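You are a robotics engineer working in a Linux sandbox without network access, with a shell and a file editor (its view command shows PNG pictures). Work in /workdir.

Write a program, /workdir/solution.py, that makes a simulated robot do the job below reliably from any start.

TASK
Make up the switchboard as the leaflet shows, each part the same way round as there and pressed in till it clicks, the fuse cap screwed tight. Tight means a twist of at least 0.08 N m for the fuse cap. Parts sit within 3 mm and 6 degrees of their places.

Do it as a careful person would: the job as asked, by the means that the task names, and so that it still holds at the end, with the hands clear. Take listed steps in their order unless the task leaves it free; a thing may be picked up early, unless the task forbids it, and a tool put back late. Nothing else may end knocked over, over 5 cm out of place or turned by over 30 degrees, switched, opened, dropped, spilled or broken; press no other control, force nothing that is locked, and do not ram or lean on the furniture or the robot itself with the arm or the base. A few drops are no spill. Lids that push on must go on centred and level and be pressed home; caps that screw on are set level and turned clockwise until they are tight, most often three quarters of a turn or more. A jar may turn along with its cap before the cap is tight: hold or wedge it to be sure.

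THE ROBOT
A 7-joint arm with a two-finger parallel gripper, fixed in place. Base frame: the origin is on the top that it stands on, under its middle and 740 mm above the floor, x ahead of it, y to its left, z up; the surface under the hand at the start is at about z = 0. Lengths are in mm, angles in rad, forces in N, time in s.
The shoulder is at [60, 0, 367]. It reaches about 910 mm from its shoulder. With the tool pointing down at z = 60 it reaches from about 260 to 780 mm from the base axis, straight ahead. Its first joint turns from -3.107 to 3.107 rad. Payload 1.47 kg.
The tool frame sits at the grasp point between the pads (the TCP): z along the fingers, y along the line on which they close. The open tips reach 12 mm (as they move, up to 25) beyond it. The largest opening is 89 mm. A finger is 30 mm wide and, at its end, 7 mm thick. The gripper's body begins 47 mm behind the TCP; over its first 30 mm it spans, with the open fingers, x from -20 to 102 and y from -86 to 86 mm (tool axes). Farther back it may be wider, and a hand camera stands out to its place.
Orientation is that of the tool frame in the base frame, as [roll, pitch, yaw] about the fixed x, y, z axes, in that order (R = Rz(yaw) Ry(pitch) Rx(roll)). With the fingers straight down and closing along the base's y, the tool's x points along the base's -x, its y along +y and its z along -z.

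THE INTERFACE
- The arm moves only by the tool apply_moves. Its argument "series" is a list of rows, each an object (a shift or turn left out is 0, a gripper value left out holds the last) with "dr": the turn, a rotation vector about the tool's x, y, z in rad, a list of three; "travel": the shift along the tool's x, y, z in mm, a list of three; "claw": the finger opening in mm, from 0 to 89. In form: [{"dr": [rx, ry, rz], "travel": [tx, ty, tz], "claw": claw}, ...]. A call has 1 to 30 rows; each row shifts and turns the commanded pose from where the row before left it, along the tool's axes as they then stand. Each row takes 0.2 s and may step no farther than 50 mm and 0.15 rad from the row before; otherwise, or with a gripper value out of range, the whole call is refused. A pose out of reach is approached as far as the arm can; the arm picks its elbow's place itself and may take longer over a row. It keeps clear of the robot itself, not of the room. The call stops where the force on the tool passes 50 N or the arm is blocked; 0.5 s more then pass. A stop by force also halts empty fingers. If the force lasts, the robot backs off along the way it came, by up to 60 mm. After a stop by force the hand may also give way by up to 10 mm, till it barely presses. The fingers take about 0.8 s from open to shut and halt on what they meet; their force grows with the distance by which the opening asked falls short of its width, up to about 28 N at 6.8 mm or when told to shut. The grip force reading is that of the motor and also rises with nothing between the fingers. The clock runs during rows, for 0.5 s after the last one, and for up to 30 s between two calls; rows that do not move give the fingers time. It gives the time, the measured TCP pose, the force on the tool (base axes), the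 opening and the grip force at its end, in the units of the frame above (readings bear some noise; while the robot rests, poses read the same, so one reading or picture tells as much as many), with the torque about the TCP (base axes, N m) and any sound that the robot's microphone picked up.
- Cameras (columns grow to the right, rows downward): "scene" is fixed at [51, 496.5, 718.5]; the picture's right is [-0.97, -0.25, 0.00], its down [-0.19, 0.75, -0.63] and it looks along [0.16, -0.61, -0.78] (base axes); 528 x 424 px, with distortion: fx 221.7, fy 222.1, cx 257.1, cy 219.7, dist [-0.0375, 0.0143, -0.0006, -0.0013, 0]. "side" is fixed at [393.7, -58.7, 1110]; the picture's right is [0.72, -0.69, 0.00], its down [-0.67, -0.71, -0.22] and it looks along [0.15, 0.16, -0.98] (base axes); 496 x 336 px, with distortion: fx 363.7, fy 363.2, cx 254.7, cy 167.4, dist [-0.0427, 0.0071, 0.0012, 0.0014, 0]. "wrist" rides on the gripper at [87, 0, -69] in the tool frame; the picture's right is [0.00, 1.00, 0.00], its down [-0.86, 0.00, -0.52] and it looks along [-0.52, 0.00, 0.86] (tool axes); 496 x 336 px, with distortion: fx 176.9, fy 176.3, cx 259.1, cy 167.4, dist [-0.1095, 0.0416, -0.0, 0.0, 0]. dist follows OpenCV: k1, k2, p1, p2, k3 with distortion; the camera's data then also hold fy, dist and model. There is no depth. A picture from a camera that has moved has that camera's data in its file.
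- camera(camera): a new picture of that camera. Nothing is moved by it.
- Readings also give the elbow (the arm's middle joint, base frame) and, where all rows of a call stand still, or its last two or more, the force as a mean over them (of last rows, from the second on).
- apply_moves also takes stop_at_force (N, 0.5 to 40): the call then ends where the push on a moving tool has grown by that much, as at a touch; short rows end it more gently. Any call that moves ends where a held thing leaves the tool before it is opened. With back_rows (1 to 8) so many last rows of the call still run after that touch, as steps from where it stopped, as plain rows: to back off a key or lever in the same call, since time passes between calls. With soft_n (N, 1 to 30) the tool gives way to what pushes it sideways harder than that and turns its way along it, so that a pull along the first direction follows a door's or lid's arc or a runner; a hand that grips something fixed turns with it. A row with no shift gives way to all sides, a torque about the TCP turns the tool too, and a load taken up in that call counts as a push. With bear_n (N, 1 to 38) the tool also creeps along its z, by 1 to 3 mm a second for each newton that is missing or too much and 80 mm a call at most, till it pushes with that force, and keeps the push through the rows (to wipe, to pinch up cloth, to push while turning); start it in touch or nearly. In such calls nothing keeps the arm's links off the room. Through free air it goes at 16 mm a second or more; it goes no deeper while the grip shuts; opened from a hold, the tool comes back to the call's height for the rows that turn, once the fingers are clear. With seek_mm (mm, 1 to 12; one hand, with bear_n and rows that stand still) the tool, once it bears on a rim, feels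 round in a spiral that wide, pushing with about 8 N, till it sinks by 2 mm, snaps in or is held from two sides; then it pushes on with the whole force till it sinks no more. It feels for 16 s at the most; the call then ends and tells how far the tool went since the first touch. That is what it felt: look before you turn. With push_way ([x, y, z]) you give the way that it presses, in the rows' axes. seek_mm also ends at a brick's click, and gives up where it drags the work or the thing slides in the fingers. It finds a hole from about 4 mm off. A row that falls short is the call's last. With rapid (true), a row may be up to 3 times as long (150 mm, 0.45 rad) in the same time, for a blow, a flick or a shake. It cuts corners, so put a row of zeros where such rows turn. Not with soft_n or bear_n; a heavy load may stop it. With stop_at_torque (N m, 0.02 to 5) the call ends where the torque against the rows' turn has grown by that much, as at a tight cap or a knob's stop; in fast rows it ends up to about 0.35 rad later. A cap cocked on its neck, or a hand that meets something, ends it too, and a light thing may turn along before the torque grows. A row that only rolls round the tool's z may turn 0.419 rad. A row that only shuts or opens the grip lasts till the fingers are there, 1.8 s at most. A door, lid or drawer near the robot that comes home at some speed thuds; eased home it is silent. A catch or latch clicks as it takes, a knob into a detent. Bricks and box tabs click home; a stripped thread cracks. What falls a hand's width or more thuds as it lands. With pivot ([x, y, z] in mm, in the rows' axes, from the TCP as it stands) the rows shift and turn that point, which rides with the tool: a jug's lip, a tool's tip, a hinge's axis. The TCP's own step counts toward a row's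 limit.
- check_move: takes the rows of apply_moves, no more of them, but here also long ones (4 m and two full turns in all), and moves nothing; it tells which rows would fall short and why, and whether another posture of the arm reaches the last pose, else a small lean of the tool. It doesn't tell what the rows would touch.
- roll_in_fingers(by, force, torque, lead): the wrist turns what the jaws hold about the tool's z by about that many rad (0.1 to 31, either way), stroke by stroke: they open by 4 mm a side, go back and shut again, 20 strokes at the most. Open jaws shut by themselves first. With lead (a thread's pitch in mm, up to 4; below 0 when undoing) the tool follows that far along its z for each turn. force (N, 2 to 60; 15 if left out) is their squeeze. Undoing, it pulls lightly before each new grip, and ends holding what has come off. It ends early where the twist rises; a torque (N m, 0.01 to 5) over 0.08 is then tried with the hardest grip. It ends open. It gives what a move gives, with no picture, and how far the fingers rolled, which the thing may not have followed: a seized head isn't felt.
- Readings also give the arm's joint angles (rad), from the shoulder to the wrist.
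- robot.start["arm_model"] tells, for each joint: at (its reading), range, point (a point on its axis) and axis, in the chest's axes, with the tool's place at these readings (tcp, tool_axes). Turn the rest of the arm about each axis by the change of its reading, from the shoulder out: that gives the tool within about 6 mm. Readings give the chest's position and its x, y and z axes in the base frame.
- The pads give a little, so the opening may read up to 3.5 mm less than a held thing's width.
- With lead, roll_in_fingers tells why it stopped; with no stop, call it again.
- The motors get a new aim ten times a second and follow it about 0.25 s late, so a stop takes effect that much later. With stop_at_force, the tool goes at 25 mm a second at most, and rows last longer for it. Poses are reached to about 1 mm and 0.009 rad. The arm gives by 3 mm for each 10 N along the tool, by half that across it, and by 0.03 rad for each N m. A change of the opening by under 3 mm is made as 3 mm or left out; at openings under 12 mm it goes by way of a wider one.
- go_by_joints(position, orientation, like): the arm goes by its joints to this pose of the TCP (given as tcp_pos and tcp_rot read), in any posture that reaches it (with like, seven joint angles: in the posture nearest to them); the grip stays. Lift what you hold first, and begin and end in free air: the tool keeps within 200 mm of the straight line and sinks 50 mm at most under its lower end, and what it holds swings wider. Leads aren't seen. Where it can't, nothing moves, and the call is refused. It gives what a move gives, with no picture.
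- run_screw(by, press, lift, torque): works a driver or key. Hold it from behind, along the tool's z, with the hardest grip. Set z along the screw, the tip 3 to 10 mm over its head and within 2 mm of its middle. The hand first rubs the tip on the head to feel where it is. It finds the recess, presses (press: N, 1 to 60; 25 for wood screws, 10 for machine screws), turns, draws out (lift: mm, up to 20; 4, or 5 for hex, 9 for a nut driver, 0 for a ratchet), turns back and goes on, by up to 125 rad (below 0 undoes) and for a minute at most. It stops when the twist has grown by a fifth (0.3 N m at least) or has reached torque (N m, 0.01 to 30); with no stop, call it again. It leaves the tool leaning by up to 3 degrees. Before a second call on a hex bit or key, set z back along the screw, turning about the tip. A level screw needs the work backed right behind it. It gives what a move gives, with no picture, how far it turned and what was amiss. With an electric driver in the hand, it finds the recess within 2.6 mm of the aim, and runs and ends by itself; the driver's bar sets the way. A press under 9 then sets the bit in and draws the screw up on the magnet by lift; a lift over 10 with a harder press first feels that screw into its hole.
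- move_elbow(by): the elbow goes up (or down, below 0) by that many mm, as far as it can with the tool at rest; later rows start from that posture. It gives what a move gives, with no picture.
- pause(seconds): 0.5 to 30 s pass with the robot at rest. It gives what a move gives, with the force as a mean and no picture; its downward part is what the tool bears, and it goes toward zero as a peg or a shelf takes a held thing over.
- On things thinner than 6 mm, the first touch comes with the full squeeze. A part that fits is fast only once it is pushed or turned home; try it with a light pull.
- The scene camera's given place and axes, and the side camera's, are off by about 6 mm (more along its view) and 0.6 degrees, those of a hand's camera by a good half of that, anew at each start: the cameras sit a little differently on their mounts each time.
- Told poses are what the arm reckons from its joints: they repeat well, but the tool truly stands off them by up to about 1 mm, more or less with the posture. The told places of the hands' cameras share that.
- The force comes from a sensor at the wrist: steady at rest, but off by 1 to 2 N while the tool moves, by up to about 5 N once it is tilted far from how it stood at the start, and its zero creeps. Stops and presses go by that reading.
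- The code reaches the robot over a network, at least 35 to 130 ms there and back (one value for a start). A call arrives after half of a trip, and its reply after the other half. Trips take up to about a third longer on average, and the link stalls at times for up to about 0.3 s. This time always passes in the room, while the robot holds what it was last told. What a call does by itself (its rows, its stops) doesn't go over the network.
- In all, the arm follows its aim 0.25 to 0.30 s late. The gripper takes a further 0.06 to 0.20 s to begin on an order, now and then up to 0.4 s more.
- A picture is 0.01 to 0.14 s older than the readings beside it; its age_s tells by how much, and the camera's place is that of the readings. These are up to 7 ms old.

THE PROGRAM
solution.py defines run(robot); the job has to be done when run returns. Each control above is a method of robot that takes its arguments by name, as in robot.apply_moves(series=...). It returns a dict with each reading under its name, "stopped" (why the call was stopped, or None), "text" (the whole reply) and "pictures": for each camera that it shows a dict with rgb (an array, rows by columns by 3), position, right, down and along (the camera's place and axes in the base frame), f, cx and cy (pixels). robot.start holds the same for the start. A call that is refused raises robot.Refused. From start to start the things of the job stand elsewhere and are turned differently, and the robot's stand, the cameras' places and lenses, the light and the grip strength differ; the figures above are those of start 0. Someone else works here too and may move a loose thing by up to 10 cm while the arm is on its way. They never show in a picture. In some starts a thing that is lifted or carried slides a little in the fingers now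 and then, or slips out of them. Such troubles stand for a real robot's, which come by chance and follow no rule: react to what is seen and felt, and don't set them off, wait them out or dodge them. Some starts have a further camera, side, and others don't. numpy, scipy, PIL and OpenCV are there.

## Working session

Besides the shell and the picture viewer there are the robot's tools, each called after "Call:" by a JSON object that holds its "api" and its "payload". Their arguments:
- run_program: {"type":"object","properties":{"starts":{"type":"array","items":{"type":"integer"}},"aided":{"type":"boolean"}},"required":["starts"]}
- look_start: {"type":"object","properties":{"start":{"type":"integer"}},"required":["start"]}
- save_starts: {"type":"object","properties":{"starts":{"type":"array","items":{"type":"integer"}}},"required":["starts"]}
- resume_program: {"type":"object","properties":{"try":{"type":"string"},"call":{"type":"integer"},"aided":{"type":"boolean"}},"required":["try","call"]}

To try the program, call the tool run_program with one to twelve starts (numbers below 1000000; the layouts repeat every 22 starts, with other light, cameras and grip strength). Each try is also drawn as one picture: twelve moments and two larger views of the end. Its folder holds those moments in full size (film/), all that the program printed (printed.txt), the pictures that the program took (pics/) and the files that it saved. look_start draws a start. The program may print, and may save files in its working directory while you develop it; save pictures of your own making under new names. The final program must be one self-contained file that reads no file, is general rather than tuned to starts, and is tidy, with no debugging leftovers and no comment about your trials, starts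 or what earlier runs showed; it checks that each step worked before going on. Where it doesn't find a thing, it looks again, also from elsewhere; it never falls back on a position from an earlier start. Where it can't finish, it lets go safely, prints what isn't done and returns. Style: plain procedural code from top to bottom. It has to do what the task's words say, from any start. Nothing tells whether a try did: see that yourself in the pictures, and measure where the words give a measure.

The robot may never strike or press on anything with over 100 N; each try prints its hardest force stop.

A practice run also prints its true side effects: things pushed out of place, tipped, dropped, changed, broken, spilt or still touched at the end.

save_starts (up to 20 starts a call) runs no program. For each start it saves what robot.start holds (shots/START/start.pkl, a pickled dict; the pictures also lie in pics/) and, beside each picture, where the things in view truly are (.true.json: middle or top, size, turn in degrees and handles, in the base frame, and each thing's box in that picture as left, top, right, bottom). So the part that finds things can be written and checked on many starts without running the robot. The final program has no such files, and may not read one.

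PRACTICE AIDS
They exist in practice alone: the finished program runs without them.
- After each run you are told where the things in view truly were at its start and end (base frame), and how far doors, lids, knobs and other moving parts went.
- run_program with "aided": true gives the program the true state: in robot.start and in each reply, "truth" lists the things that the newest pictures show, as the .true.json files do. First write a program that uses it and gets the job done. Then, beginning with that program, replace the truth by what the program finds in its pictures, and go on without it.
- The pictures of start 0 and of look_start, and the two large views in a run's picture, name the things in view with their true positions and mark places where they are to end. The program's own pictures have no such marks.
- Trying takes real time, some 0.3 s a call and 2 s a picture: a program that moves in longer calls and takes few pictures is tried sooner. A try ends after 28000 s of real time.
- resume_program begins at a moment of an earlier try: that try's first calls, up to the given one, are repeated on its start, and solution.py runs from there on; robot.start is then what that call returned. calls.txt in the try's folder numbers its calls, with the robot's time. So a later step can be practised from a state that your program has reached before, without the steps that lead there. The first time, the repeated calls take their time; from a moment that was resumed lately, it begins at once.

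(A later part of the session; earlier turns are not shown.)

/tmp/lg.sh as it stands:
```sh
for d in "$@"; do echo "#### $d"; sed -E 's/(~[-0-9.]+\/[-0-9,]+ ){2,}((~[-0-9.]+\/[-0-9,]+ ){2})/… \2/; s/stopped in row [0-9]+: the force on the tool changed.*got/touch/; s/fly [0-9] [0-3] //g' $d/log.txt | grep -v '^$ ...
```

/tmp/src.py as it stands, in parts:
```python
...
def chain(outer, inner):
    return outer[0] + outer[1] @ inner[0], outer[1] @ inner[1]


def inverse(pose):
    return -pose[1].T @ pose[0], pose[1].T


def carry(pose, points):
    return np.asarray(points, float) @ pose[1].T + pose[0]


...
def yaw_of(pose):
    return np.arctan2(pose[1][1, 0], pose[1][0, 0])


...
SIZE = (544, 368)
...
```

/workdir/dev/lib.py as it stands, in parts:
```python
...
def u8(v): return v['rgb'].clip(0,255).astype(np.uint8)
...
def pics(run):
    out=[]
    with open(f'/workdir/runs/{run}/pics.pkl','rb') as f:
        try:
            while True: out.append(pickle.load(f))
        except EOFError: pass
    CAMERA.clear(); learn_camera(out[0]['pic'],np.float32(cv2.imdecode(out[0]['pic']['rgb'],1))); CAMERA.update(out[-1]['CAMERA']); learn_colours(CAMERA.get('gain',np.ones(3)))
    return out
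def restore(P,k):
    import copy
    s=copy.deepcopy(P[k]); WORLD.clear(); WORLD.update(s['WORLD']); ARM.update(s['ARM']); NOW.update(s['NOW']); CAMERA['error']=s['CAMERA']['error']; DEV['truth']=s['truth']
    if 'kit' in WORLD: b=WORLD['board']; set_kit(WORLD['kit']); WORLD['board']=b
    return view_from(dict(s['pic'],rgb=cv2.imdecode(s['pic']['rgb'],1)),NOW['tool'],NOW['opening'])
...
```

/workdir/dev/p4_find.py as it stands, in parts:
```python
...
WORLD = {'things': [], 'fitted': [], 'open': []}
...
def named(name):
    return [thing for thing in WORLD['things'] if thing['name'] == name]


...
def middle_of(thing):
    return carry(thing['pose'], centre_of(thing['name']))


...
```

Call:
{"api": "run_program", "payload": {"starts": [169,34,36,254,298,211,282,276,262,253,267,255]}}

```text
start 169: the program ran to its end; ended at 1134 s after 776 calls; force stops 0; side effects: none; picture: runs/047_start169/film.png
truly, at the start (base frame, mm): neutral bar middle [522.0, 18.0, 21.0], turned 171.0 degrees; earth bar middle [645.0, -10.0, 21.0], turned -53.0 degrees; grey grid middle [407.0, 146.0, 26.0], turned -45.0 degrees; indicator lamp middle [310.0, 71.0, 29.0], turned -45.0 degrees; fuse holder middle [604.0, -242.0, 30.0], turned -14.0 degrees; light switch middle [385.0, -4.0, 30.0], turned -45.0 degrees; light switch middle [272.0, 108.0, 30.0], turned -45.0 degrees; light switch middle [655.0, -275.0, 30.0], turned -45.0 degrees; bell push middle [693.0, -313.0, 30.0], turned -45.0 degrees; fan regulator middle [272.0, -1.0, 32.0], turned -45.0 degrees; socket module middle [326.0, -56.0, 28.0], turned -45.0 degrees; socket module middle [631.0, -462.0, 16.0], turned -120.0 degrees; charger module middle [512.0, -380.0, 16.0], turned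 -171.0 degrees; power switch middle [347.0, 33.0, 30.0], turned -45.0 degrees; power switch middle [730.0, -350.0, 30.0], turned -45.0 degrees; gold face plate middle [768.0, -215.0, 28.0], turned -45.0 degrees
truly, at the end (base frame, mm): neutral bar middle [463.0, -89.0, 25.0], turned 135.0 degrees; earth bar middle [533.0, -160.0, 25.0], turned -45.0 degrees; grey grid middle [498.0, -125.0, 59.0], turned -45.0 degrees; indicator lamp middle [464.0, -42.0, 61.0], turned -46.0 degrees; fuse holder middle [481.0, -59.0, 61.0], turned -45.0 degrees; light switch middle [514.0, -92.0, 62.0], turned -45.0 degrees; light switch middle [531.0, -109.0, 61.0], turned -45.0 degrees; light switch middle [498.0, -76.0, 62.0], turned -45.0 degrees; bell push middle [547.0, -126.0, 62.0], turned -45.0 degrees; fan regulator middle [572.0, -151.0, 63.0], turned -45.0 degrees; socket module middle [424.0, -99.0, 59.0], turned -45.0 degrees; socket module middle [474.0, -149.0, 59.0], turned -45.0 degrees; charger module middle [524.0, -199.0, 59.0], turned 135.0 degrees; power switch middle [449.0, -124.0, 62.0], turned -45.0 degrees; power switch middle [499.0, -174.0, 61.0], turned -45.0 degrees; gold face plate middle [498.0, -125.0, 69.0], turned -45.0 degrees
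The switchboard is made up.
fitted 19

start 34: the program ran to its end; ended at 1086 s after 723 calls; force stops 0; side effects: none; picture: runs/047_start34/film.png
truly, at the start (base frame, mm): cartridge fuse middle [360.0, -414.0, 28.0], turned 180.0 degrees; neutral bar middle [403.0, -418.0, 21.0], turned 107.0 degrees; earth bar middle [150.0, -260.0, 21.0], turned 67.0 degrees; grey grid middle [615.0, -391.0, 26.0], turned 180.0 degrees; indicator lamp middle [631.0, -269.0, 29.0], turned 180.0 degrees; fuse holder middle [195.0, -269.0, 30.0], turned 180.0 degrees; light switch middle [525.0, -269.0, 30.0], turned 180.0 degrees; light switch middle [684.0, -269.0, 30.0], turned 180.0 degrees; light switch middle [283.0, -434.0, 30.0], turned 107.0 degrees; bell push middle [-18.0, -250.0, 30.0], turned 159.0 degrees; fan regulator middle [607.0, -191.0, 32.0], turned 180.0 degrees; socket module middle [396.0, -120.0, 16.0], turned -120.0 degrees; socket module middle [60.0, -196.0, 28.0], turned -67.0 degrees; charger module middle [296.0, -105.0, 16.0], turned -162.0 degrees; power switch middle [578.0, -269.0, 30.0], turned 180.0 degrees; power switch middle [71.0, -258.0, 30.0], turned -109.0 degrees
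truly, at the end (base frame, mm): neutral bar middle [411.0, -264.0, 25.0], turned -180.0 degrees; earth bar middle [311.0, -264.0, 25.0], turned -180.0 degrees; grey grid middle [361.0, -264.0, 59.0], turned -180.0 degrees; indicator lamp middle [443.0, -298.0, 61.0], turned -180.0 degrees; fuse holder middle [419.0, -298.0, 61.0], turned -180.0 degrees; light switch middle [372.0, -298.0, 62.0], turned -180.0 degrees; light switch middle [396.0, -298.0, 62.0], turned 180.0 degrees; light switch middle [349.0, -298.0, 62.0], turned -180.0 degrees; bell push middle [325.0, -298.0, 61.0], turned -180.0 degrees; fan regulator middle [290.0, -298.0, 63.0], turned -180.0 degrees; socket module middle [431.0, -230.0, 59.0], turned 180.0 degrees; socket module middle [361.0, -230.0, 59.0], turned -180.0 degrees; charger module middle [290.0, -230.0, 59.0], turned 180.0 degrees; power switch middle [396.0, -230.0, 62.0], turned -180.0 degrees; power switch middle [325.0, -231.0, 61.0], turned -180.0 degrees; gold face plate middle [361.0, -264.0, 69.0], turned -180.0 degrees
The switchboard is made up.
fitted 19

start 36: the program ran to its end; ended at 1118 s after 737 calls; force stops 0; side effects: none; picture: runs/047_start36/film.png
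truly, at the start (base frame, mm): neutral bar middle [514.0, 32.0, 21.0], turned 124.0 degrees; earth bar middle [609.0, -74.0, 21.0], turned -45.0 degrees; grey grid middle [407.0, 146.0, 26.0], turned -45.0 degrees; indicator lamp middle [310.0, 71.0, 29.0], turned -45.0 degrees; fuse holder middle [618.0, -238.0, 30.0], turned -45.0 degrees; light switch middle [385.0, -4.0, 30.0], turned -45.0 degrees; light switch middle [272.0, 108.0, 30.0], turned -45.0 degrees; light switch middle [655.0, -275.0, 30.0], turned -45.0 degrees; bell push middle [693.0, -313.0, 30.0], turned -45.0 degrees; fan regulator middle [272.0, -1.0, 32.0], turned -45.0 degrees; socket module middle [326.0, -56.0, 28.0], turned -45.0 degrees; socket module middle [572.0, -357.0, 28.0], turned 14.0 degrees; charger module middle [430.0, -266.0, 16.0], turned 172.0 degrees; power switch middle [347.0, 33.0, 30.0], turned -45.0 degrees; power switch middle [743.0, -371.0, 30.0], turned 90.0 degrees; gold face plate middle [768.0, -215.0, 28.0], turned -45.0 degrees
truly, at the end (base frame, mm): neutral bar middle [463.0, -89.0, 25.0], turned 135.0 degrees; earth bar middle [533.0, -160.0, 25.0], turned -45.0 degrees; grey grid middle [498.0, -124.0, 59.0], turned -45.0 degrees; indicator lamp middle [465.0, -42.0, 60.0], turned -45.0 degrees; fuse holder middle [481.0, -59.0, 62.0], turned -45.0 degrees; light switch middle [514.0, -92.0, 61.0], turned -46.0 degrees; light switch middle [531.0, -109.0, 61.0], turned -45.0 degrees; light switch middle [498.0, -76.0, 62.0], turned -46.0 degrees; bell push middle [547.0, -125.0, 62.0], turned -46.0 degrees; fan regulator middle [572.0, -151.0, 63.0], turned -45.0 degrees; socket module middle [424.0, -98.0, 59.0], turned -45.0 degrees; socket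 module middle [474.0, -148.0, 59.0], turned -46.0 degrees; charger module middle [523.0, -199.0, 59.0], turned 135.0 degrees; power switch middle [449.0, -123.0, 61.0], turned -45.0 degrees; power switch middle [499.0, -173.0, 61.0], turned -46.0 degrees; gold face plate middle [498.0, -124.0, 69.0], turned -45.0 degrees
The switchboard is made up.
fitted 19

start 254: the program ran to its end; ended at 568 s after 305 calls; force stops 0; side effects: none; picture: runs/047_start254/film.png
truly, at the start (base frame, mm): cartridge fuse middle [360.0, -414.0, 28.0], turned 180.0 degrees; neutral bar middle [403.0, -418.0, 21.0], turned 107.0 degrees; earth bar middle [150.0, -260.0, 21.0], turned 67.0 degrees; grey grid middle [615.0, -391.0, 26.0], turned 180.0 degrees; indicator lamp middle [631.0, -269.0, 29.0], turned 180.0 degrees; fuse holder middle [195.0, -269.0, 30.0], turned 180.0 degrees; light switch middle [525.0, -269.0, 30.0], turned 180.0 degrees; light switch middle [684.0, -269.0, 30.0], turned 180.0 degrees; light switch middle [283.0, -434.0, 30.0], turned 107.0 degrees; bell push middle [-18.0, -250.0, 30.0], turned 159.0 degrees; fan regulator middle [607.0, -191.0, 32.0], turned 180.0 degrees; socket module middle [396.0, -120.0, 16.0], turned -120.0 degrees; socket module middle [60.0, -196.0, 28.0], turned -67.0 degrees; charger module middle [296.0, -105.0, 16.0], turned -162.0 degrees; power switch middle [578.0, -269.0, 30.0], turned 180.0 degrees; power switch middle [71.0, -258.0, 30.0], turned -109.0 degrees
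truly, at the end (base frame, mm): neutral bar middle [410.0, -264.0, 25.0], turned 0.0 degrees; earth bar middle [222.0, -289.0, 21.0], turned -75.0 degrees; grey grid middle [615.0, -391.0, 26.0], turned 180.0 degrees; indicator lamp middle [631.0, -269.0, 29.0], turned 180.0 degrees; fuse holder middle [194.0, -269.0, 30.0], turned -179.0 degrees; light switch middle [525.0, -269.0, 30.0], turned 180.0 degrees; light switch middle [684.0, -269.0, 30.0], turned 180.0 degrees; light switch middle [283.0, -434.0, 30.0], turned 107.0 degrees; bell push middle [-18.0, -250.0, 30.0], turned 158.0 degrees; fan regulator middle [607.0, -191.0, 32.0], turned 180.0 degrees; socket module middle [396.0, -120.0, 16.0], turned -120.0 degrees; socket module middle [60.0, -196.0, 28.0], turned -67.0 degrees; charger module middle [296.0, -105.0, 16.0], turned -162.0 degrees; power switch middle [578.0, -269.0, 30.0], turned 180.0 degrees; power switch middle [71.0, -258.0, 30.0], turned -109.0 degrees; gold face plate middle [105.0, -391.0, 28.0], turned -180.0 degrees
Stopped: the earth bar did not go home. Not fitted: earth bar, grid, lamp, fuse holder, light switch, light switch, light switch, bell push, fan regulator, socket, socket, charger, power switch, power switch, face plate, fuse, knob, fuse cap.
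fitted 1

start 298: the program ran to its end; ended at 1115 s after 713 calls; force stops 0; side effects: none; picture: runs/047_start298/film.png
truly, at the start (base frame, mm): cartridge fuse middle [360.0, -414.0, 28.0], turned 180.0 degrees; neutral bar middle [403.0, -418.0, 21.0], turned 107.0 degrees; earth bar middle [150.0, -260.0, 21.0], turned 67.0 degrees; grey grid middle [615.0, -391.0, 26.0], turned 180.0 degrees; indicator lamp middle [631.0, -269.0, 29.0], turned 180.0 degrees; fuse holder middle [195.0, -269.0, 30.0], turned 180.0 degrees; light switch middle [525.0, -269.0, 30.0], turned 180.0 degrees; light switch middle [684.0, -269.0, 30.0], turned 180.0 degrees; light switch middle [283.0, -434.0, 30.0], turned 107.0 degrees; bell push middle [-18.0, -250.0, 30.0], turned 159.0 degrees; fan regulator middle [607.0, -191.0, 32.0], turned 180.0 degrees; socket module middle [396.0, -120.0, 16.0], turned -120.0 degrees; socket module middle [60.0, -196.0, 28.0], turned -67.0 degrees; charger module middle [296.0, -105.0, 16.0], turned -162.0 degrees; power switch middle [578.0, -269.0, 30.0], turned 180.0 degrees; power switch middle [71.0, -258.0, 30.0], turned -109.0 degrees
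truly, at the end (base frame, mm): neutral bar middle [410.0, -264.0, 25.0], turned 0.0 degrees; earth bar middle [310.0, -264.0, 25.0], turned -180.0 degrees; grey grid middle [360.0, -264.0, 59.0], turned -180.0 degrees; indicator lamp middle [442.0, -298.0, 61.0], turned 180.0 degrees; fuse holder middle [419.0, -298.0, 62.0], turned -180.0 degrees; light switch middle [372.0, -298.0, 61.0], turned 180.0 degrees; light switch middle [395.0, -298.0, 61.0], turned 180.0 degrees; light switch middle [348.0, -298.0, 61.0], turned -180.0 degrees; bell push middle [325.0, -298.0, 62.0], turned -180.0 degrees; fan regulator middle [289.0, -298.0, 63.0], turned -180.0 degrees; socket module middle [430.0, -230.0, 59.0], turned -180.0 degrees; socket module middle [360.0, -230.0, 59.0], turned -180.0 degrees; charger module middle [289.0, -230.0, 59.0], turned -180.0 degrees; power switch middle [395.0, -230.0, 61.0], turned -180.0 degrees; power switch middle [325.0, -230.0, 62.0], turned -180.0 degrees; gold face plate middle [360.0, -264.0, 69.0], turned -180.0 degrees
The switchboard is made up.
fitted 19

start 211: the program ran to its end; ended at 1178 s after 787 calls; force stops 0; side effects: none; picture: runs/047_start211/film.png
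truly, at the start (base frame, mm): neutral bar middle [566.0, 60.0, 21.0], turned -39.0 degrees; earth bar middle [605.0, -56.0, 21.0], turned 138.0 degrees; grey grid middle [407.0, 146.0, 26.0], turned -45.0 degrees; indicator lamp middle [310.0, 71.0, 29.0], turned -45.0 degrees; fuse holder middle [674.0, -57.0, 30.0], turned 130.0 degrees; light switch middle [385.0, -4.0, 30.0], turned -45.0 degrees; light switch middle [211.0, 207.0, 11.0], turned -27.0 degrees; light switch middle [655.0, -275.0, 30.0], turned -45.0 degrees; bell push middle [693.0, -313.0, 30.0], turned -45.0 degrees; fan regulator middle [406.0, -194.0, 32.0], turned -47.0 degrees; socket module middle [326.0, -56.0, 28.0], turned -45.0 degrees; socket module middle [563.0, -348.0, 28.0], turned -138.0 degrees; charger module middle [476.0, -312.0, 16.0], turned -142.0 degrees; power switch middle [347.0, 33.0, 30.0], turned -45.0 degrees; power switch middle [730.0, -350.0, 30.0], turned -45.0 degrees; gold face plate middle [768.0, -215.0, 28.0], turned -45.0 degrees
truly, at the end (base frame, mm): neutral bar middle [463.0, -89.0, 25.0], turned -46.0 degrees; earth bar middle [533.0, -160.0, 25.0], turned 135.0 degrees; grey grid middle [498.0, -125.0, 59.0], turned -45.0 degrees; indicator lamp middle [465.0, -42.0, 60.0], turned -45.0 degrees; fuse holder middle [481.0, -59.0, 61.0], turned 135.0 degrees; light switch middle [514.0, -92.0, 62.0], turned -45.0 degrees; light switch middle [531.0, -109.0, 62.0], turned -45.0 degrees; light switch middle [498.0, -76.0, 61.0], turned -45.0 degrees; bell push middle [547.0, -126.0, 62.0], turned -45.0 degrees; fan regulator middle [572.0, -151.0, 63.0], turned -45.0 degrees; socket module middle [474.0, -149.0, 59.0], turned -45.0 degrees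; socket module middle [424.0, -99.0, 59.0], turned -45.0 degrees; charger module middle [524.0, -199.0, 59.0], turned 135.0 degrees; power switch middle [449.0, -124.0, 62.0], turned -45.0 degrees; power switch middle [499.0, -174.0, 61.0], turned -45.0 degrees; gold face plate middle [498.0, -125.0, 69.0], turned -45.0 degrees
The switchboard is made up.
fitted 19

start 282: the program ran to its end; ended at 1279 s after 830 calls; force stops 0; side effects: none; picture: runs/047_start282/film.png
truly, at the start (base frame, mm): neutral bar middle [554.0, -41.0, 21.0], turned -51.0 degrees; earth bar middle [598.0, 40.0, 21.0], turned -41.0 degrees; grey grid middle [372.0, 181.0, 26.0], turned -45.0 degrees; indicator lamp middle [274.0, 106.0, 29.0], turned -45.0 degrees; fuse holder middle [558.0, -206.0, 30.0], turned -145.0 degrees; light switch middle [519.0, 89.0, 30.0], turned 33.0 degrees; light switch middle [237.0, 144.0, 30.0], turned -45.0 degrees; light switch middle [620.0, -240.0, 30.0], turned -45.0 degrees; bell push middle [658.0, -277.0, 30.0], turned -45.0 degrees; fan regulator middle [236.0, 34.0, 32.0], turned -45.0 degrees; socket module middle [291.0, -21.0, 28.0], turned -45.0 degrees; socket module middle [524.0, -390.0, 16.0], turned 152.0 degrees; charger module middle [499.0, -310.0, 24.0], turned -90.0 degrees; power switch middle [312.0, 69.0, 30.0], turned -45.0 degrees; power switch middle [716.0, -342.0, 30.0], turned 137.0 degrees; gold face plate middle [733.0, -180.0, 28.0], turned -45.0 degrees
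truly, at the end (base frame, mm): neutral bar middle [427.0, -54.0, 25.0], turned -45.0 degrees; earth bar middle [498.0, -124.0, 25.0], turned -45.0 degrees; grey grid middle [463.0, -89.0, 59.0], turned -45.0 degrees; indicator lamp middle [428.0, -7.0, 61.0], turned -45.0 degrees; fuse holder middle [445.0, -24.0, 61.0], turned 135.0 degrees; light switch middle [478.0, -57.0, 62.0], turned -45.0 degrees; light switch middle [495.0, -73.0, 62.0], turned -45.0 degrees; light switch middle [462.0, -40.0, 61.0], turned -45.0 degrees; bell push middle [512.0, -90.0, 61.0], turned -45.0 degrees; fan regulator middle [536.0, -115.0, 63.0], turned -45.0 degrees; socket module middle [439.0, -113.0, 59.0], turned -45.0 degrees; socket module middle [389.0, -64.0, 59.0], turned -45.0 degrees; charger module middle [489.0, -163.0, 59.0], turned -45.0 degrees; power switch middle [414.0, -88.0, 62.0], turned -45.0 degrees; power switch middle [464.0, -138.0, 62.0], turned -45.0 degrees; gold face plate middle [463.0, -89.0, 69.0], turned -45.0 degrees
The switchboard is made up.
fitted 19

start 276: the program ran to its end; ended at 1212 s after 817 calls; force stops 0; side effects: none; picture: runs/047_start276/film.png
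truly, at the start (base frame, mm): neutral bar middle [403.0, -418.0, 21.0], turned 107.0 degrees; earth bar middle [150.0, -260.0, 21.0], turned 67.0 degrees; grey grid middle [615.0, -391.0, 26.0], turned 180.0 degrees; indicator lamp middle [631.0, -269.0, 29.0], turned 180.0 degrees; fuse holder middle [195.0, -269.0, 30.0], turned 180.0 degrees; light switch middle [525.0, -269.0, 30.0], turned 180.0 degrees; light switch middle [684.0, -269.0, 30.0], turned 180.0 degrees; light switch middle [283.0, -434.0, 30.0], turned 107.0 degrees; bell push middle [-18.0, -250.0, 30.0], turned 159.0 degrees; fan regulator middle [607.0, -191.0, 32.0], turned 180.0 degrees; socket module middle [396.0, -120.0, 16.0], turned -120.0 degrees; socket module middle [60.0, -196.0, 28.0], turned -67.0 degrees; charger module middle [296.0, -105.0, 16.0], turned -162.0 degrees; power switch middle [578.0, -269.0, 30.0], turned 180.0 degrees; power switch middle [71.0, -258.0, 30.0], turned -109.0 degrees; gold face plate middle [105.0, -391.0, 28.0], turned 180.0 degrees
truly, at the end (base frame, mm): neutral bar middle [411.0, -264.0, 25.0], turned 0.0 degrees; earth bar middle [311.0, -264.0, 25.0], turned -180.0 degrees; grey grid middle [361.0, -264.0, 59.0], turned 180.0 degrees; indicator lamp middle [443.0, -298.0, 60.0], turned 179.0 degrees; fuse holder middle [419.0, -298.0, 62.0], turned 180.0 degrees; light switch middle [372.0, -299.0, 61.0], turned 180.0 degrees; light switch middle [396.0, -299.0, 61.0], turned 180.0 degrees; light switch middle [349.0, -298.0, 62.0], turned -180.0 degrees; bell push middle [325.0, -298.0, 61.0], turned 180.0 degrees; fan regulator middle [290.0, -298.0, 63.0], turned 179.0 degrees; socket module middle [431.0, -230.0, 59.0], turned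 180.0 degrees; socket module middle [361.0, -230.0, 59.0], turned 180.0 degrees; charger module middle [290.0, -230.0, 59.0], turned -180.0 degrees; power switch middle [326.0, -230.0, 61.0], turned 180.0 degrees; power switch middle [396.0, -230.0, 62.0], turned 180.0 degrees; gold face plate middle [361.0, -264.0, 69.0], turned 180.0 degrees
The switchboard is made up.
fitted 19

start 262: the program ran to its end; ended at 1233 s after 816 calls; force stops 0; side effects: none; picture: runs/047_start262/film.png
truly, at the start (base frame, mm): neutral bar middle [451.0, 78.0, 21.0], turned 133.0 degrees; earth bar middle [516.0, 103.0, 21.0], turned 8.0 degrees; grey grid middle [337.0, 216.0, 26.0], turned -45.0 degrees; indicator lamp middle [239.0, 141.0, 29.0], turned -45.0 degrees; fuse holder middle [547.0, -167.0, 30.0], turned -45.0 degrees; light switch middle [307.0, 47.0, 30.0], turned -157.0 degrees; light switch middle [195.0, 211.0, 30.0], turned 31.0 degrees; light switch middle [585.0, -204.0, 30.0], turned -45.0 degrees; bell push middle [672.0, -322.0, 30.0], turned 134.0 degrees; fan regulator middle [201.0, 69.0, 32.0], turned -45.0 degrees; socket module middle [255.0, 15.0, 28.0], turned -45.0 degrees; socket module middle [543.0, -367.0, 21.0], turned 151.0 degrees; charger module middle [356.0, -215.0, 16.0], turned 33.0 degrees; power switch middle [276.0, 104.0, 30.0], turned -45.0 degrees; power switch middle [660.0, -279.0, 30.0], turned -45.0 degrees; gold face plate middle [697.0, -144.0, 28.0], turned -45.0 degrees
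truly, at the end (base frame, mm): neutral bar middle [392.0, -19.0, 25.0], turned 135.0 degrees; earth bar middle [463.0, -90.0, 25.0], turned -45.0 degrees; grey grid middle [427.0, -54.0, 59.0], turned -45.0 degrees; indicator lamp middle [394.0, 28.0, 61.0], turned -45.0 degrees; fuse holder middle [410.0, 11.0, 61.0], turned -45.0 degrees; light switch middle [460.0, -39.0, 62.0], turned -45.0 degrees; light switch middle [443.0, -22.0, 62.0], turned -45.0 degrees; light switch middle [427.0, -5.0, 61.0], turned -45.0 degrees; bell push middle [477.0, -55.0, 61.0], turned -45.0 degrees; fan regulator middle [501.0, -80.0, 63.0], turned -45.0 degrees; socket module middle [354.0, -29.0, 59.0], turned -45.0 degrees; socket module middle [403.0, -79.0, 59.0], turned -45.0 degrees; charger module middle [453.0, -128.0, 59.0], turned -45.0 degrees; power switch middle [428.0, -103.0, 62.0], turned -45.0 degrees; power switch middle [379.0, -53.0, 62.0], turned -45.0 degrees; gold face plate middle [427.0, -54.0, 69.0], turned -45.0 degrees
The switchboard is made up.
fitted 19

start 253: the program ran to its end; ended at 1422 s after 914 calls; force stops 0; side effects: none; picture: runs/047_start253/film.png
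truly, at the start (base frame, mm): neutral bar middle [387.0, -401.0, 21.0], turned -28.0 degrees; earth bar middle [443.0, -407.0, 21.0], turned 74.0 degrees; grey grid middle [391.0, -85.0, 26.0], turned -90.0 degrees; indicator lamp middle [273.0, 93.0, 22.0], turned 170.0 degrees; fuse holder middle [269.0, -505.0, 30.0], turned -90.0 degrees; light switch middle [269.0, -175.0, 30.0], turned -90.0 degrees; light switch middle [269.0, -16.0, 30.0], turned -90.0 degrees; light switch middle [269.0, -558.0, 30.0], turned -90.0 degrees; bell push middle [272.0, -647.0, 30.0], turned -26.0 degrees; fan regulator middle [199.0, -176.0, 32.0], turned 53.0 degrees; socket module middle [101.0, -390.0, 16.0], turned 134.0 degrees; socket module middle [120.0, -547.0, 16.0], turned 73.0 degrees; charger module middle [116.0, -297.0, 16.0], turned -4.0 degrees; power switch middle [269.0, -122.0, 30.0], turned -90.0 degrees; power switch middle [219.0, -773.0, 11.0], turned 32.0 degrees; gold face plate middle [391.0, -595.0, 28.0], turned -90.0 degrees
truly, at the end (base frame, mm): neutral bar middle [264.0, -291.0, 25.0], turned -90.0 degrees; earth bar middle [264.0, -391.0, 25.0], turned 90.0 degrees; grey grid middle [264.0, -341.0, 59.0], turned -90.0 degrees; indicator lamp middle [298.0, -258.0, 61.0], turned 90.0 degrees; fuse holder middle [298.0, -282.0, 61.0], turned -90.0 degrees; light switch middle [298.0, -329.0, 62.0], turned -91.0 degrees; light switch middle [298.0, -352.0, 61.0], turned -90.0 degrees; light switch middle [298.0, -305.0, 62.0], turned -90.0 degrees; bell push middle [298.0, -376.0, 62.0], turned -90.0 degrees; fan regulator middle [298.0, -411.0, 63.0], turned -90.0 degrees; socket module middle [230.0, -341.0, 59.0], turned -90.0 degrees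; socket module middle [230.0, -270.0, 59.0], turned -90.0 degrees; charger module middle [230.0, -411.0, 59.0], turned -90.0 degrees; power switch middle [230.0, -305.0, 62.0], turned -90.0 degrees; power switch middle [230.0, -376.0, 61.0], turned -90.0 degrees; gold face plate middle [264.0, -341.0, 69.0], turned -90.0 degrees
The switchboard is made up.
fitted 19

start 267: the program ran to its end; ended at 1297 s after 841 calls; force stops 0; side effects: none; picture: runs/047_start267/film.png
truly, at the start (base frame, mm): neutral bar middle [393.0, -289.0, 21.0], turned 83.0 degrees; earth bar middle [412.0, -431.0, 21.0], turned -91.0 degrees; grey grid middle [391.0, -85.0, 26.0], turned -90.0 degrees; indicator lamp middle [282.0, -51.0, 29.0], turned 28.0 degrees; fuse holder middle [269.0, -505.0, 30.0], turned -90.0 degrees; light switch middle [269.0, -175.0, 30.0], turned -90.0 degrees; light switch middle [278.0, 12.0, 30.0], turned 26.0 degrees; light switch middle [269.0, -558.0, 30.0], turned -90.0 degrees; bell push middle [261.0, -648.0, 30.0], turned -31.0 degrees; fan regulator middle [191.0, -93.0, 32.0], turned -90.0 degrees; socket module middle [191.0, -170.0, 28.0], turned -90.0 degrees; socket module middle [101.0, -626.0, 16.0], turned -143.0 degrees; charger module middle [150.0, -386.0, 28.0], turned -99.0 degrees; power switch middle [269.0, -122.0, 30.0], turned -90.0 degrees; power switch middle [257.0, -738.0, 18.0], turned 90.0 degrees; gold face plate middle [391.0, -595.0, 28.0], turned -90.0 degrees
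truly, at the end (base frame, mm): neutral bar middle [264.0, -290.0, 25.0], turned 90.0 degrees; earth bar middle [264.0, -390.0, 25.0], turned -90.0 degrees; grey grid middle [264.0, -340.0, 59.0], turned -90.0 degrees; indicator lamp middle [298.0, -258.0, 61.0], turned -90.0 degrees; fuse holder middle [298.0, -281.0, 62.0], turned -90.0 degrees; light switch middle [298.0, -328.0, 62.0], turned -90.0 degrees; light switch middle [298.0, -352.0, 61.0], turned -90.0 degrees; light switch middle [298.0, -305.0, 62.0], turned -90.0 degrees; bell push middle [298.0, -375.0, 61.0], turned -90.0 degrees; fan regulator middle [298.0, -411.0, 63.0], turned -90.0 degrees; socket module middle [230.0, -340.0, 59.0], turned -90.0 degrees; socket module middle [230.0, -270.0, 59.0], turned -90.0 degrees; charger module middle [230.0, -411.0, 59.0], turned -89.0 degrees; power switch middle [230.0, -305.0, 62.0], turned -90.0 degrees; power switch middle [230.0, -375.0, 62.0], turned -90.0 degrees; gold face plate middle [264.0, -340.0, 69.0], turned -90.0 degrees
The switchboard is made up.
fitted 19

start 255: the program ran to its end; ended at 1116 s after 759 calls; force stops 0; side effects: none; picture: runs/047_start255/film.png
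truly, at the start (base frame, mm): neutral bar middle [566.0, 60.0, 21.0], turned -39.0 degrees; earth bar middle [605.0, -56.0, 21.0], turned 138.0 degrees; grey grid middle [407.0, 146.0, 26.0], turned -45.0 degrees; indicator lamp middle [310.0, 71.0, 29.0], turned -45.0 degrees; fuse holder middle [674.0, -57.0, 30.0], turned 130.0 degrees; light switch middle [385.0, -4.0, 30.0], turned -45.0 degrees; light switch middle [211.0, 207.0, 11.0], turned -27.0 degrees; light switch middle [655.0, -275.0, 30.0], turned -45.0 degrees; bell push middle [693.0, -313.0, 30.0], turned -45.0 degrees; fan regulator middle [406.0, -194.0, 32.0], turned -47.0 degrees; socket module middle [326.0, -56.0, 28.0], turned -45.0 degrees; socket module middle [563.0, -348.0, 28.0], turned -138.0 degrees; charger module middle [476.0, -312.0, 16.0], turned -142.0 degrees; power switch middle [347.0, 33.0, 30.0], turned -45.0 degrees; power switch middle [730.0, -350.0, 30.0], turned -45.0 degrees; gold face plate middle [768.0, -215.0, 28.0], turned -45.0 degrees
truly, at the end (base frame, mm): neutral bar middle [463.0, -89.0, 25.0], turned -45.0 degrees; earth bar middle [533.0, -160.0, 25.0], turned 135.0 degrees; grey grid middle [498.0, -125.0, 59.0], turned -45.0 degrees; indicator lamp middle [465.0, -42.0, 61.0], turned -46.0 degrees; fuse holder middle [481.0, -59.0, 61.0], turned 135.0 degrees; light switch middle [514.0, -92.0, 61.0], turned -45.0 degrees; light switch middle [531.0, -109.0, 62.0], turned -45.0 degrees; light switch middle [498.0, -76.0, 61.0], turned -46.0 degrees; bell push middle [547.0, -126.0, 61.0], turned -45.0 degrees; fan regulator middle [572.0, -151.0, 63.0], turned -45.0 degrees; socket module middle [424.0, -98.0, 59.0], turned -45.0 degrees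; socket module middle [474.0, -149.0, 59.0], turned -46.0 degrees; charger module middle [523.0, -199.0, 59.0], turned 135.0 degrees; power switch middle [449.0, -124.0, 62.0], turned -46.0 degrees; power switch middle [499.0, -174.0, 62.0], turned -45.0 degrees; gold face plate middle [498.0, -125.0, 69.0], turned -45.0 degrees
The switchboard is made up.
fitted 19
```

```bash
cd /workdir; W=220 bash /tmp/lg.sh runs/047_start254 | sed -n '/== 1 /,$p' | head -90
```

```text
== 1 earth bar t=96.8 real 268
take earth bar fit cost -0.2 lean 0 open 22
#14 inspect earth bar {'earth bar': 1.28}
    moved 1.2 0.3° t0
grasp True [-0.3 -0.1  1.1] 11.9 of 12.0
LOST earth bar 8.1 [100.  50. 138.]
missed earth bar
#15 #16 #17 closer [134.  22.  20.]
#18 #19 closer [281.  62.  39.]
#20 #21 #22 #23 inspect earth bar {'earth bar': 1.54}
    moved 2.8 5.2° t0
NO PLAN earth bar
#24 #25 #26 #27 inspect earth bar {'earth bar': 1.55}
    moved 0.1 0.1° t0
NO PLAN earth bar
#28 #29 #30 #31 inspect earth bar {'earth bar': 1.57}
    moved 0.2 0.1° t0
NO PLAN earth bar
#32 #33 #34 #35 inspect earth bar {'earth bar': 1.52}
    moved 0.2 0.0° t0
NO PLAN earth bar
#36 #37 #38 #39 inspect earth bar {'earth bar': 1.56}
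    moved 0.1 0.1° t0
NO PLAN earth bar
#40 #41 #42 #43 inspect earth bar {'earth bar': 1.58}
    moved 0.3 0.1° t0
NO PLAN earth bar
#44 #45 #46 #47 inspect earth bar {'earth bar': 1.56}
    moved 0.2 0.0° t0
NO PLAN earth bar
#48 #49 #50 #51 inspect earth bar {'earth bar': 1.55}
    moved 0.2 0.1° t0
NO PLAN earth bar
#52 #53 #54 #55 inspect earth bar {'earth bar': 1.52}
    moved 0.2 0.0° t0
NO PLAN earth bar
#56 #57 #58 #59 inspect earth bar {'earth bar': 1.56}
    moved 0.2 0.0° t0
NO PLAN earth bar
#60 #61 #62 #63 inspect earth bar {'earth bar': 1.55}
    moved 0.1 0.1° t0
NO PLAN earth bar
#64 #65 #66 #67 inspect earth bar {'earth bar': 1.51}
    moved 0.2 0.0° t0
NO PLAN earth bar
#68 #69 gone earth bar
hunt earth bar
#70 #71 #72 #73 #74 #75 #76 #77 #78 closer [137.  22.  19.]
#79 #80 closer [583. -44.   7.]
closer [-100.   59.   22.]
#81 #82 closer [123.  54.  19.]
#83 #84 #85 #86 inspect earth bar {'earth bar': 1.57}
    moved 0.1 0.1° t0
NO PLAN earth bar
#87 #88 #89 #90 inspect earth bar {'earth bar': 1.53}
    moved 0.2 0.0° t0
NO PLAN earth bar
#91 #92 
END t=568 real 891
```

```bash
cd /workdir; sed -n '/^def size_of/,/^def note/p' final_v1.py
```

```text
def size_of(name):
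    """The size of the piece by which a part is gripped."""
    return np.ptp(corners_of(SHAPES[name][0]), axis=0)


def grip_at(width, yaw, x, y, tips, lean=0.):
    """A grip from above, the fingertips at that height: the tool's pose on the part, and the width."""
    axes = turn((0, lean, 0)) @ down(yaw)
    return (np.array([x, y, tips]) - axes[:, 2] * fingertip(width), axes), width


def fitting_grips(name):
    """The grips in which a part can be fitted, each after its cost."""
    width, ends = size_of(name)[1], (0, np.pi)
    if name == 'grid':
        return [*[(1 + row / 34 + tips / 5, *grip_at(50, yaw + np.pi / 2, 0, row, tips))
                  for yaw in ends for row in (-34, 34) for tips in (-2, 3)],
                *[(3, *grip_at(width, yaw, 70, 0, 3)) for yaw in ends]]
    if name == 'face plate':
        return [(abs(x) / 150 + 5 * abs(lean), *grip_at(width, yaw, x, 0, 2 + 15 * abs(lean), lean))
                for yaw in ends for x in (-67, 0, 67) for lean in (0, -.12, .12, -.24, .24)]
    if name.endswith('bar'):
        return [(abs(x) / 10, *grip_at(width, yaw, x, 0, 5)) for yaw in ends for x in (0, -8, 8)]
    if name in ROUND:
        tips, yaws = 25 if name == 'fuse' else 4, np.arange(12) * np.pi / 6
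        leans = (.65, .8, .95, 1.1) if name == 'fuse' else ()
        slants = [(15 * np.cos(lean) - 1.2, 0, 31 - 2 / np.tan(lean) - 15 * np.sin(lean), lean) for lean in leans]
        return [*[(0, *grip_at(width, yaw, 0, 0, tips)) for yaw in yaws],
                *[(1, *grip_at(width, yaw, *slant)) for yaw in ends for slant in slants]]
    return [(abs(x) / 20 + (tips - 22) / 3, *grip_at(width, yaw, x, 0, tips))
            for yaw in ends for x in (0, 5, -5) for tips in (17, 24.5)]


def lowest_lift(place, grip, width, others):
    """How far above its place a held part must stay, for the hand to clear what is there."""
    lifts = np.arange(-1.5, 20, .5)
    room = np.minimum(*[gaps(hand(chain(place, grip), opening), others, np.outer(lifts, UP))
                        for opening in (width - 1.5, width + 7)])
    return lifts[room > .4].min(initial=99)


def room_for(thing, tool, width, others, shifts):
    """For each shift of a grip: how much room the fingers have at their best opening, and that opening."""
    own = solids([(thing['name'], thing['pose'])])
    openings = np.minimum(width + np.array([6, 10, 17, 28]), min(3 * width + 6, 88))
    outer, roomy, inner = (np.array([gaps(hand(tool, opening + extra), boxes, shifts) for opening in openings])
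                           for extra, boxes in ((0, others), (6, others), (0, own)))
    rooms = np.minimum(outer, inner - 1).round(1)
    best = np.minimum(rooms, roomy.round(1)).clip(None, 6).argmax(0)
    return np.minimum(rooms.max(0), gaps(hand(tool, width), others, shifts) + .5), openings[best]


def way_in(thing, tool, width, part, others, least=1.3):
    """How the hand gets to a grip and away with the part: a plan with its cost, or None."""
    (room,), (opening,) = room_for(thing, tool, width, others, np.zeros((1, 3)))
    joints = joints_for(tool) if room > least else None
    for way in (UP - tool[1][:, 2], -tool[1][:, 2]) if joints is not None else ():
        way = way / np.linalg.norm(way)
        hover = joints_for(shifted(tool, way * STANDOFF), joints)
        path = np.outer((0, 10, 20, 35, STANDOFF), way)
        hand_gaps = gaps(hand(tool, opening), others, path)
        part_gaps = gaps(solids([(thing['name'], part)]), others, path)
        if hover is None or abs(hover - joints).max() > .6:
            continue
        arm_gap = gap(np.vstack([forearm(joints), forearm(hover)]), others)
        if arm_gap >= 8 and hand_gaps.min() > least - .5 and part_gaps.min() > min(part_gaps[0], 0) - .5:
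            offsets = [apart(tool, old) for old in thing.get('tried', [])]
            tried = sum(distance < 10 and angle < .7 for distance, angle in offsets)
            cost = .3 * max(4 - room, 0) + 2 * tried + 3 * max(.8 - joints[3], joints[3] - 2.95, 0)
            return {'cost': cost, 'tool': tool, 'width': width, 'opening': opening, 'way': way, 'hover': hover}
    return None


def fitting_plan(thing, place):
    """The best way to pick a part up so that it can be fitted at once, or None."""
    name, others, plans = thing['name'], obstacles(thing), []
    poses = [thing['pose']] if name in FRAMES or tilt_of(thing['pose']) < .06 else []
    if name == 'fuse':
        ends = [chain(thing['pose'], end) for end in look_alikes(name)]
        poses = [chain(pose, placed(yaw=np.arctan2(pose[1][2, 1], pose[1][2, 0]))) for pose in ends]
    for pose, (cost, grip, width) in itertools.product(poses, fitting_grips(name)):
        plan = way_in(thing, chain(pose, grip), width, pose, others, .3 if name == 'fuse' else 1.3)
        for spin in same_turns(name)[::2 if name in ROUND else 1] if plan else ():
            goal = chain(WORLD['board'], chain(place, placed(yaw=spin)))
            if name in ROUND and not cost and abs(chain(goal, grip)[1][:, 0] @ WORLD['board'][1][:, 0]) < .95:
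                continue
            joints = joints_for(chain(shifted(goal, UP * 20), grip))
            if joints is not None and gap(forearm(joints), others, 25) > 20:
                extra = .25 * lowest_lift(goal, grip, width, others) + .1 * abs(joints[6]) + .1 * abs(plan['hover'][6])
                plans.append({**plan, 'cost': plan['cost'] + cost + extra, 'grip': grip, 'spin': spin})
    return min((plan for plan in plans if plan['cost'] < 12), key=lambda plan: plan['cost'], default=None)


def approaches(thing):
    """The ways to come at a part: cost, the tool's axes on the part, width, and the turn that closing gives it."""
    name, upward, ways = thing['name'], thing['pose'][1][2], []
    size = size_of(name)
    closings, skews = list(zip(np.eye(3)[:2], size)), (0, -.2, .2, -.4, .4)
    if name in ROUND and abs(upward[2]) > .8:
        closings, skews = [(axes[0], size[0]) for axes in spins(np.arange(12) * np.pi / 12)], (0,)
    elif name in ROUND:
        closings = [(np.cross(upward, UP) / np.hypot(*upward[:2]), size[0]), (UP, size[2])][:1 if name == 'fuse' else 2]
    for (closing, width), sign, lean, skew in itertools.product(closings, (1, -1), np.arange(-7, 8) * .16, skews):
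        if abs(closing @ upward) < .87 and width < 65:
            along = (closing @ upward) * closing - upward
            along = turn(closing * lean) @ along / np.linalg.norm(along)
            axes = np.c_[np.cross(sign * closing, along), sign * closing, along]
            ways.append((along @ upward + 1 + 2.5 * abs(skew), axes, width, skew))
    return sorted(ways, key=lambda way: way[0])


def hold_costs(name, axes):
    """For each slide of the fingertips from the middle of a part: a cost that grows as the pads cover less of it."""
    size = size_of(name) * np.where(abs(axes[:, 1]) > .9, 0, 1)
    if name in ROUND and not axes[2, 1]:
        size = size * UP
    patch = (np.array(list(itertools.product(*[spread(length, 1) for length in size]))) - .5) * size @ axes
    inside = np.minimum(15 - abs(patch[:, 0] - SLIDES[:, :1]), SLIDES[:, 2:] - patch[:, 2])
    covered = ((inside + .5) / 6.5).clip(0, 1).sum(1)
    return 4 / np.sqrt(covered + 1e-3) + .01 * np.hypot(SLIDES[:, 0], SLIDES[:, 2] - 9)


def rests_for(name, axes):
    """The ways in which a part may be let go over flat ground, as (cost, pose over the origin)."""
    rests, closing = [], axes[:, 1]
    rolls = name in ROUND and not closing[2]
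    lies = [RESTS[0], turn(closing * np.pi / 2), turn(-closing * np.pi / 2)] if rolls else RESTS[:5]
    upright_tips = () if name == 'fuse' else (0, .1, .2, .35, .5) if name in ROUND else (0, .1, .2)
    for k, lie in enumerate(lies):
        tool = lie @ axes
        if abs(tool[2, 1]) >= .1 or tool[2, 2] >= .2:
            continue
        for tip in (0,) if k else upright_tips:
            rotation = turn(-tool[:, 1] * tip * np.sign(tool[2, 0])) @ lie
            position = -rotation @ centre_of(name) * (1, 1, 0) - UP * (corners_in(name) @ rotation[2]).min()
            rests.append((4 * (k > 0) + 2 * tip + (1 + rotation[2] @ axes[:, 2]) / 2, (position, rotation)))
    return rests


def free_spots(thing):
    """Flat, clear places at an easy reach, the handiest first."""
    heights, spots = height_map(known(thing)), []
    patch = np.c_[np.mgrid[-44:45:4, -44:45:4].reshape(2, -1).T, np.zeros(23 * 23)]
    patch = patch[np.linalg.norm(patch, axis=1) < 45]
    for x, y in itertools.product(range(-380, 381, 20), (-230, -200, -165, -68, -30, 10, 130)):
        spot = carry(WORLD['kit'], (x, y, 0))
        ground, reach = ground_under(heights, spot + patch), bearing(spot)[1]
        if np.ptp(ground) < .5 and ground[0] < 13 and 330 < reach < 620:
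            crowd = (ground_under(heights, spot + 2 * patch) > 20).sum()
            cost = abs(reach - 460) + .3 * np.linalg.norm(spot - thing['pose'][0]) + .2 * crowd
            spots.append((cost, spot + UP * ground[0]))
    return [spot for _, spot in sorted(spots, key=lambda spot: spot[0])]


def set_down_plan(thing, grip, width, rest, spots, others, least=1.3):
    """Where a held part can be set down in this rest, with the hand turned much as it took it: a plan, or None."""
    taken = chain(thing['pose'], grip)
    heading = yaw_of(taken) - bearing(taken[0])[0] - yaw_of(chain(rest, grip))
    for spin, spot in itertools.product((0, .6, -.6, 1.2, -1.2, 1.9, -1.9, 2.6, -2.6), spots[:6]):
        part = chain(placed(*spot, bearing(spot)[0] + heading + spin), rest)
        plan = way_in({'name': thing['name'], 'pose': part}, chain(part, grip), width, part, others, least)
        if plan and plan['cost'] < 2 / least ** 2 and plan['hover'][5] > -.6:
            return {**plan, 'part': part, 'ground': spot[2]}
    return None


def staging_plan(thing):
    """The best way to pick a part up so that it can be set down handier, upright if that can be, or None."""
    name, others, spots, best = thing['name'], obstacles(thing), free_spots(thing), {'cost': 14}
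    middle, table = middle_of(thing), solids([('table', placed())])
    for cost, axes, width, skew in approaches(thing):
        costs = cost + hold_costs(name, axes)
        grip = corners_of(SHAPES[name][0]).mean(0) - axes[:, 2] * fingertip(width), axes
        part = chain((middle, turn(UP * skew)), shifted(thing['pose'], -middle))
        tool, rests = chain(part, grip), rests_for(name, axes)
        if not rests or costs.min() + min(extra for extra, _ in rests) > best['cost'] - .1 or joints_for(tool) is None:
            continue
        room, _ = room_for(thing, tool, width, others, SLIDES @ tool[1].T)
        for extra, rest in rests if room.max() > 1.3 else ():
            low = chain(rest, grip)
            clear = gaps(hand(low, width), table, SLIDES @ low[1].T) > 2.5
            totals = np.where(clear & (room > 1.3), costs + extra + .3 * (4 - room).clip(0), 99)
            k = totals.argmin()
            slid = shifted(grip, axes @ SLIDES[k])
            plan = way_in(thing, chain(part, slid), width, part, others) if totals[k] < best['cost'] else None
            total = plan['cost'] + costs[k] + extra if plan else np.inf
            if total < best['cost'] and set_down_plan(thing, slid, width, rest, spots, others):
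                best = {**plan, 'cost': total, 'grip': slid, 'rest': rest}
    return best if 'rest' in best else None


# ---------------------------------------------------------------- moving

# The newest readings, the thing in the fingers with its grip, and how the part in work stands in its place.
NOW = {'held': None, 'clicks': 0}
STIFFNESS = 3.3


def note(reply):
```

```bash
cd /workdir/dev; cat > c27.py <<'E'
from lib import *
from PIL import Image
P=pics('047_start254'); ims=[]
for k in (14,15,22,23,24,25):
    v=restore(P,k); ims.append(cv2.resize(u8(v),(520,int(520*SIZE[1]/SIZE[0]))))
v=restore(P,27); t=named('earth bar')[0]; kp=chain(inverse(WORLD['kit']),t['pose']); print(kp[0],np.degrees(yaw_of(kp)))
for o in WORLD['things']: print(o['name'],carry(inverse(WORLD['kit']),middle_of(o)).round(),end='; ')
Image.fromarray(np.vstack([np.hstack(ims[:3]),np.hstack(ims[3:])])).save('/tmp/a.png')
E
python3 c27.py; sed -n '/^def solids/,/^def view_pose/p' p5_room.py; sed -n '/^SHAPES/,/^def corners_of/p' p1_models.py; grep -n "^SLIDES\|^STANDOFF\|^WEDGED\|^IN_HOLE" p*.py
```

```text
[137.91806525  24.36704705  12.31351849] -75.31235457893217
grid [-255.  127.   25.]; face plate [255. 127.  28.]; fuse [ -1. 150.  28.]; socket [ -36. -144.   16.]; charger [  64. -159.   15.]; fan regulator [-247.  -73.   28.]; socket [300. -68.  28.]; fuse holder [165.   5.  28.]; light switch [-165.    5.   28.]; power switch [-218.    5.   28.]; light switch [-324.    5.   27.]; power switch [289.  -6.  28.]; lamp [-271.    5.   28.]; bell push [378. -14.  28.]; knob [-167.  -52.   19.]; light switch [ 77. 170.  28.]; fuse cap [ 229. -128.    9.]; earth bar [138.  24.  21.]; def solids(things):
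    """The enclosing boxes of (name, pose) pairs."""
    rows = []
    for name, pose in things:
        boxes = own_boxes(name).copy()
        boxes[:, :4] = boxes[:, :4] @ pose[1].T
        boxes[:, 3] += pose[0]
        rows.append(boxes)
    return np.concatenate(rows)


def hand(tool, opening):
    return solids(fingers(tool, opening) + [('palm', tool)])


def forearm(joints):
    points = forward(joints)[1]
    return solids([('link', (spot, WORLD['kit'][1])) for spot in np.linspace(points[3], points[4], 4)[2:]])


def obstacles(but=None):
    return solids(known(but) + WORLD['bounds'])


def gaps(ours, theirs, shifts, enough=12.):
    """For each shift of our boxes, the least distance to theirs: at most enough, and below 0 where they meet."""
    offsets = np.einsum('jak,ijk->ija', theirs[:, :3], ours[:, None, 3] - theirs[:, 3])
    distances = (abs(offsets) - theirs[:, 4]).max(2) - np.linalg.norm(ours[:, 4], axis=1)[:, None]
    rows, columns = np.nonzero(distances < enough + np.linalg.norm(shifts, axis=1).max())
    a, b = ours[rows], theirs[columns]
    ways = np.concatenate([a[:, :3], b[:, :3], np.cross(a[:, :3, None], b[:, None, :3]).reshape(-1, 9, 3)], 1)
    lengths = np.linalg.norm(ways, axis=2, keepdims=True)
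    ways = np.where(lengths > 1e-3, ways / (lengths + 1e-9), a[:, :1])
    spans = sum(abs(ways @ box[:, :3].transpose(0, 2, 1)) @ box[:, 4, :, None] for box in (a, b))
    return (abs(ways @ (a - b)[:, 3, :, None] + ways @ shifts.T) - spans).max(1).min(0, initial=enough)


def gap(ours, theirs, enough=12.):
    return gaps(ours, theirs, np.zeros((1, 3)), enough)[0]


def view_pose(target, distance, spin=0.):
SHAPES = {
    'neutral bar': bar('blue'),
    'earth bar': bar('green'),
    'lamp': module('white', 11.5, block('orange', 6.8, 11.8, 31, 34)),
    'fuse holder': module('grey', 11.5, disc('brass', 5.8, 31, 36), disc('mark', 3.5, 36, 36.1)),
    'light switch': switch('white'),
    'bell push': switch('yellow'),
    'power switch': switch('red'),
    'fan regulator': module('white', 23.25, disc('steel', 3, 31, 40), *[
        disc('mark', 2 - k / 5, 31, 31.2, 19.2 * np.array([np.cos(k * np.pi / 4), np.sin(k * np.pi / 4)]))
        for k in range(5)]),
    'socket': module('white', 23.25, disc('mark', 4, 31, 31.2, (0, 11)),
                     *[disc('mark', 3, 31, 31.2, (x, -8.3)) for x in (-9.5, 9.5)]),
    'charger': module('slate', 23.25, *[piece for y in (-8, 8) for piece in (
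        block('steel', 7.5, 3.7, 31, 31.5, (0, y)), block('port', 6, 2.2, 31.5, 31.7, (0, y)))]),
    'knob': [disc('steel', 14.8, 0, 14.4), disc('steel', 13.5, 14.4, 15), disc('mark', 3.2, -.1, 0)],
    'fuse cap': [disc('black', 9.4, 0, 18), disc('mark', 5.6, -.1, 0)],
    'fuse': [disc('white', 3, .1, 31.9), disc('steel', 3.2, 0, 7), disc('steel', 3.2, 25, 32)],
    'grid': frame('grey', 113, 75, 13, crossbars(-70.5, -47, -23.5, 0, 23.5, 47),
                  crossbars(-47, -23.5, 23.5, 47), 20.8),
    'face plate': frame('gold', 115, 77, 8, *[[(-115, -94.5), (94.5, 115)]] * 2, 23.25),
    'box': [block('cream', 110, 72, 12, 15), *[block('cream', 113, 1.5, 12, 57, (0, y)) for y in (-73.5, 73.5)],
            *[block('cream', 1.5, 72, 12, 57, (x, 0)) for x in (-111.5, 111.5)],
            block('blue', 32, 8, 15, 15.2, (-50, 0)), block('green', 32, 8, 15, 15.2, (50, 0))],
    'mat': [block('mat', 390, 160, 0, 12, (0, 45)), block('wood', 9.5, 9.5, 12, 26, (0, 150)),
            *[block('wood', 2.5, 50, 12, 24, (x, 127)) for x in (-358, -152, 152, 358)],
            *[block('wood', 5, 7, 12, 26, (x, 127)) for x in (-330, -180, 180, 330)],
            *[block('wood', 68, 5.5, 12, 24, (0, y)) for y in (-81.5, 81.5)],
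            *[block('wood', 5.5, 45, 12, 24, (x, 0)) for x in (-119.5, 119.5)]],
    'leaflet': [block('white', 212, 4, 0, 315)],
    'stand': [block('black', 139, 173, 70, 102, (3, 37)), disc('black', 132, 0, 70),
              disc('white', 55, 102, 300, (60, 0)), disc('black', 40, 102, 900, (-85, 160))],
    'finger': [block('black', 15, 3.5, -20, 0, (0, 3.5)), block('black', 15, 5.5, -40, -20, (0, 5.5)),
               block('black', 15, 9.5, -52, -40, (0, 9.5)), block('black', 15, 18, -72, -52, (0, 18))],
    'palm': [block('grey', 22, 50, -77, -47), block('grey', 38, 58, -170, -77), block('grey', 42, 42, -295, -170),
             block('black', 12, 30, -127, -73, (-48, 0)), block('black', 27, 6, -140, -85, (63, 0)),
             block('black', 17, 16, -105, -60, (99, 0))],
    'link': [block('white', 48, 48, -48, 48)],
    'table': [block('wood', 1500, 1500, -50, 0)],
    'walls': [block('white', 900, 50, 0, 1500, (0, 455)), block('white', 50, 900, 0, 1500, (675, 0))],
    'easel': [block('white', 215, 70, -60, 315, (0, 70))],
    'box margin': [*[block('cream', 122, 4.5, 12, 57, (0, y)) for y in (-79.5, 79.5)],
                   *[block('cream', 4.5, 75, 12, 57, (x, 0)) for x in (-117.5, 117.5)]],
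}
ROUND = ('knob', 'fuse cap', 'fuse')
FRAMES = ('grid', 'face plate')
MODELS = {}


def corners_of(piece):
p4_find.py:10:IN_HOLE, WEDGED = (2, 2, .01, .3, .3, .01), (2, 2, .5, .5, .5, .5)
p6_grips.py:4:STANDOFF = 50
p6_grips.py:5:SLIDES = np.array([(side, 0, depth) for side in range(-14, 15, 2) for depth in np.arange(-7, 13, 1.25)])
```

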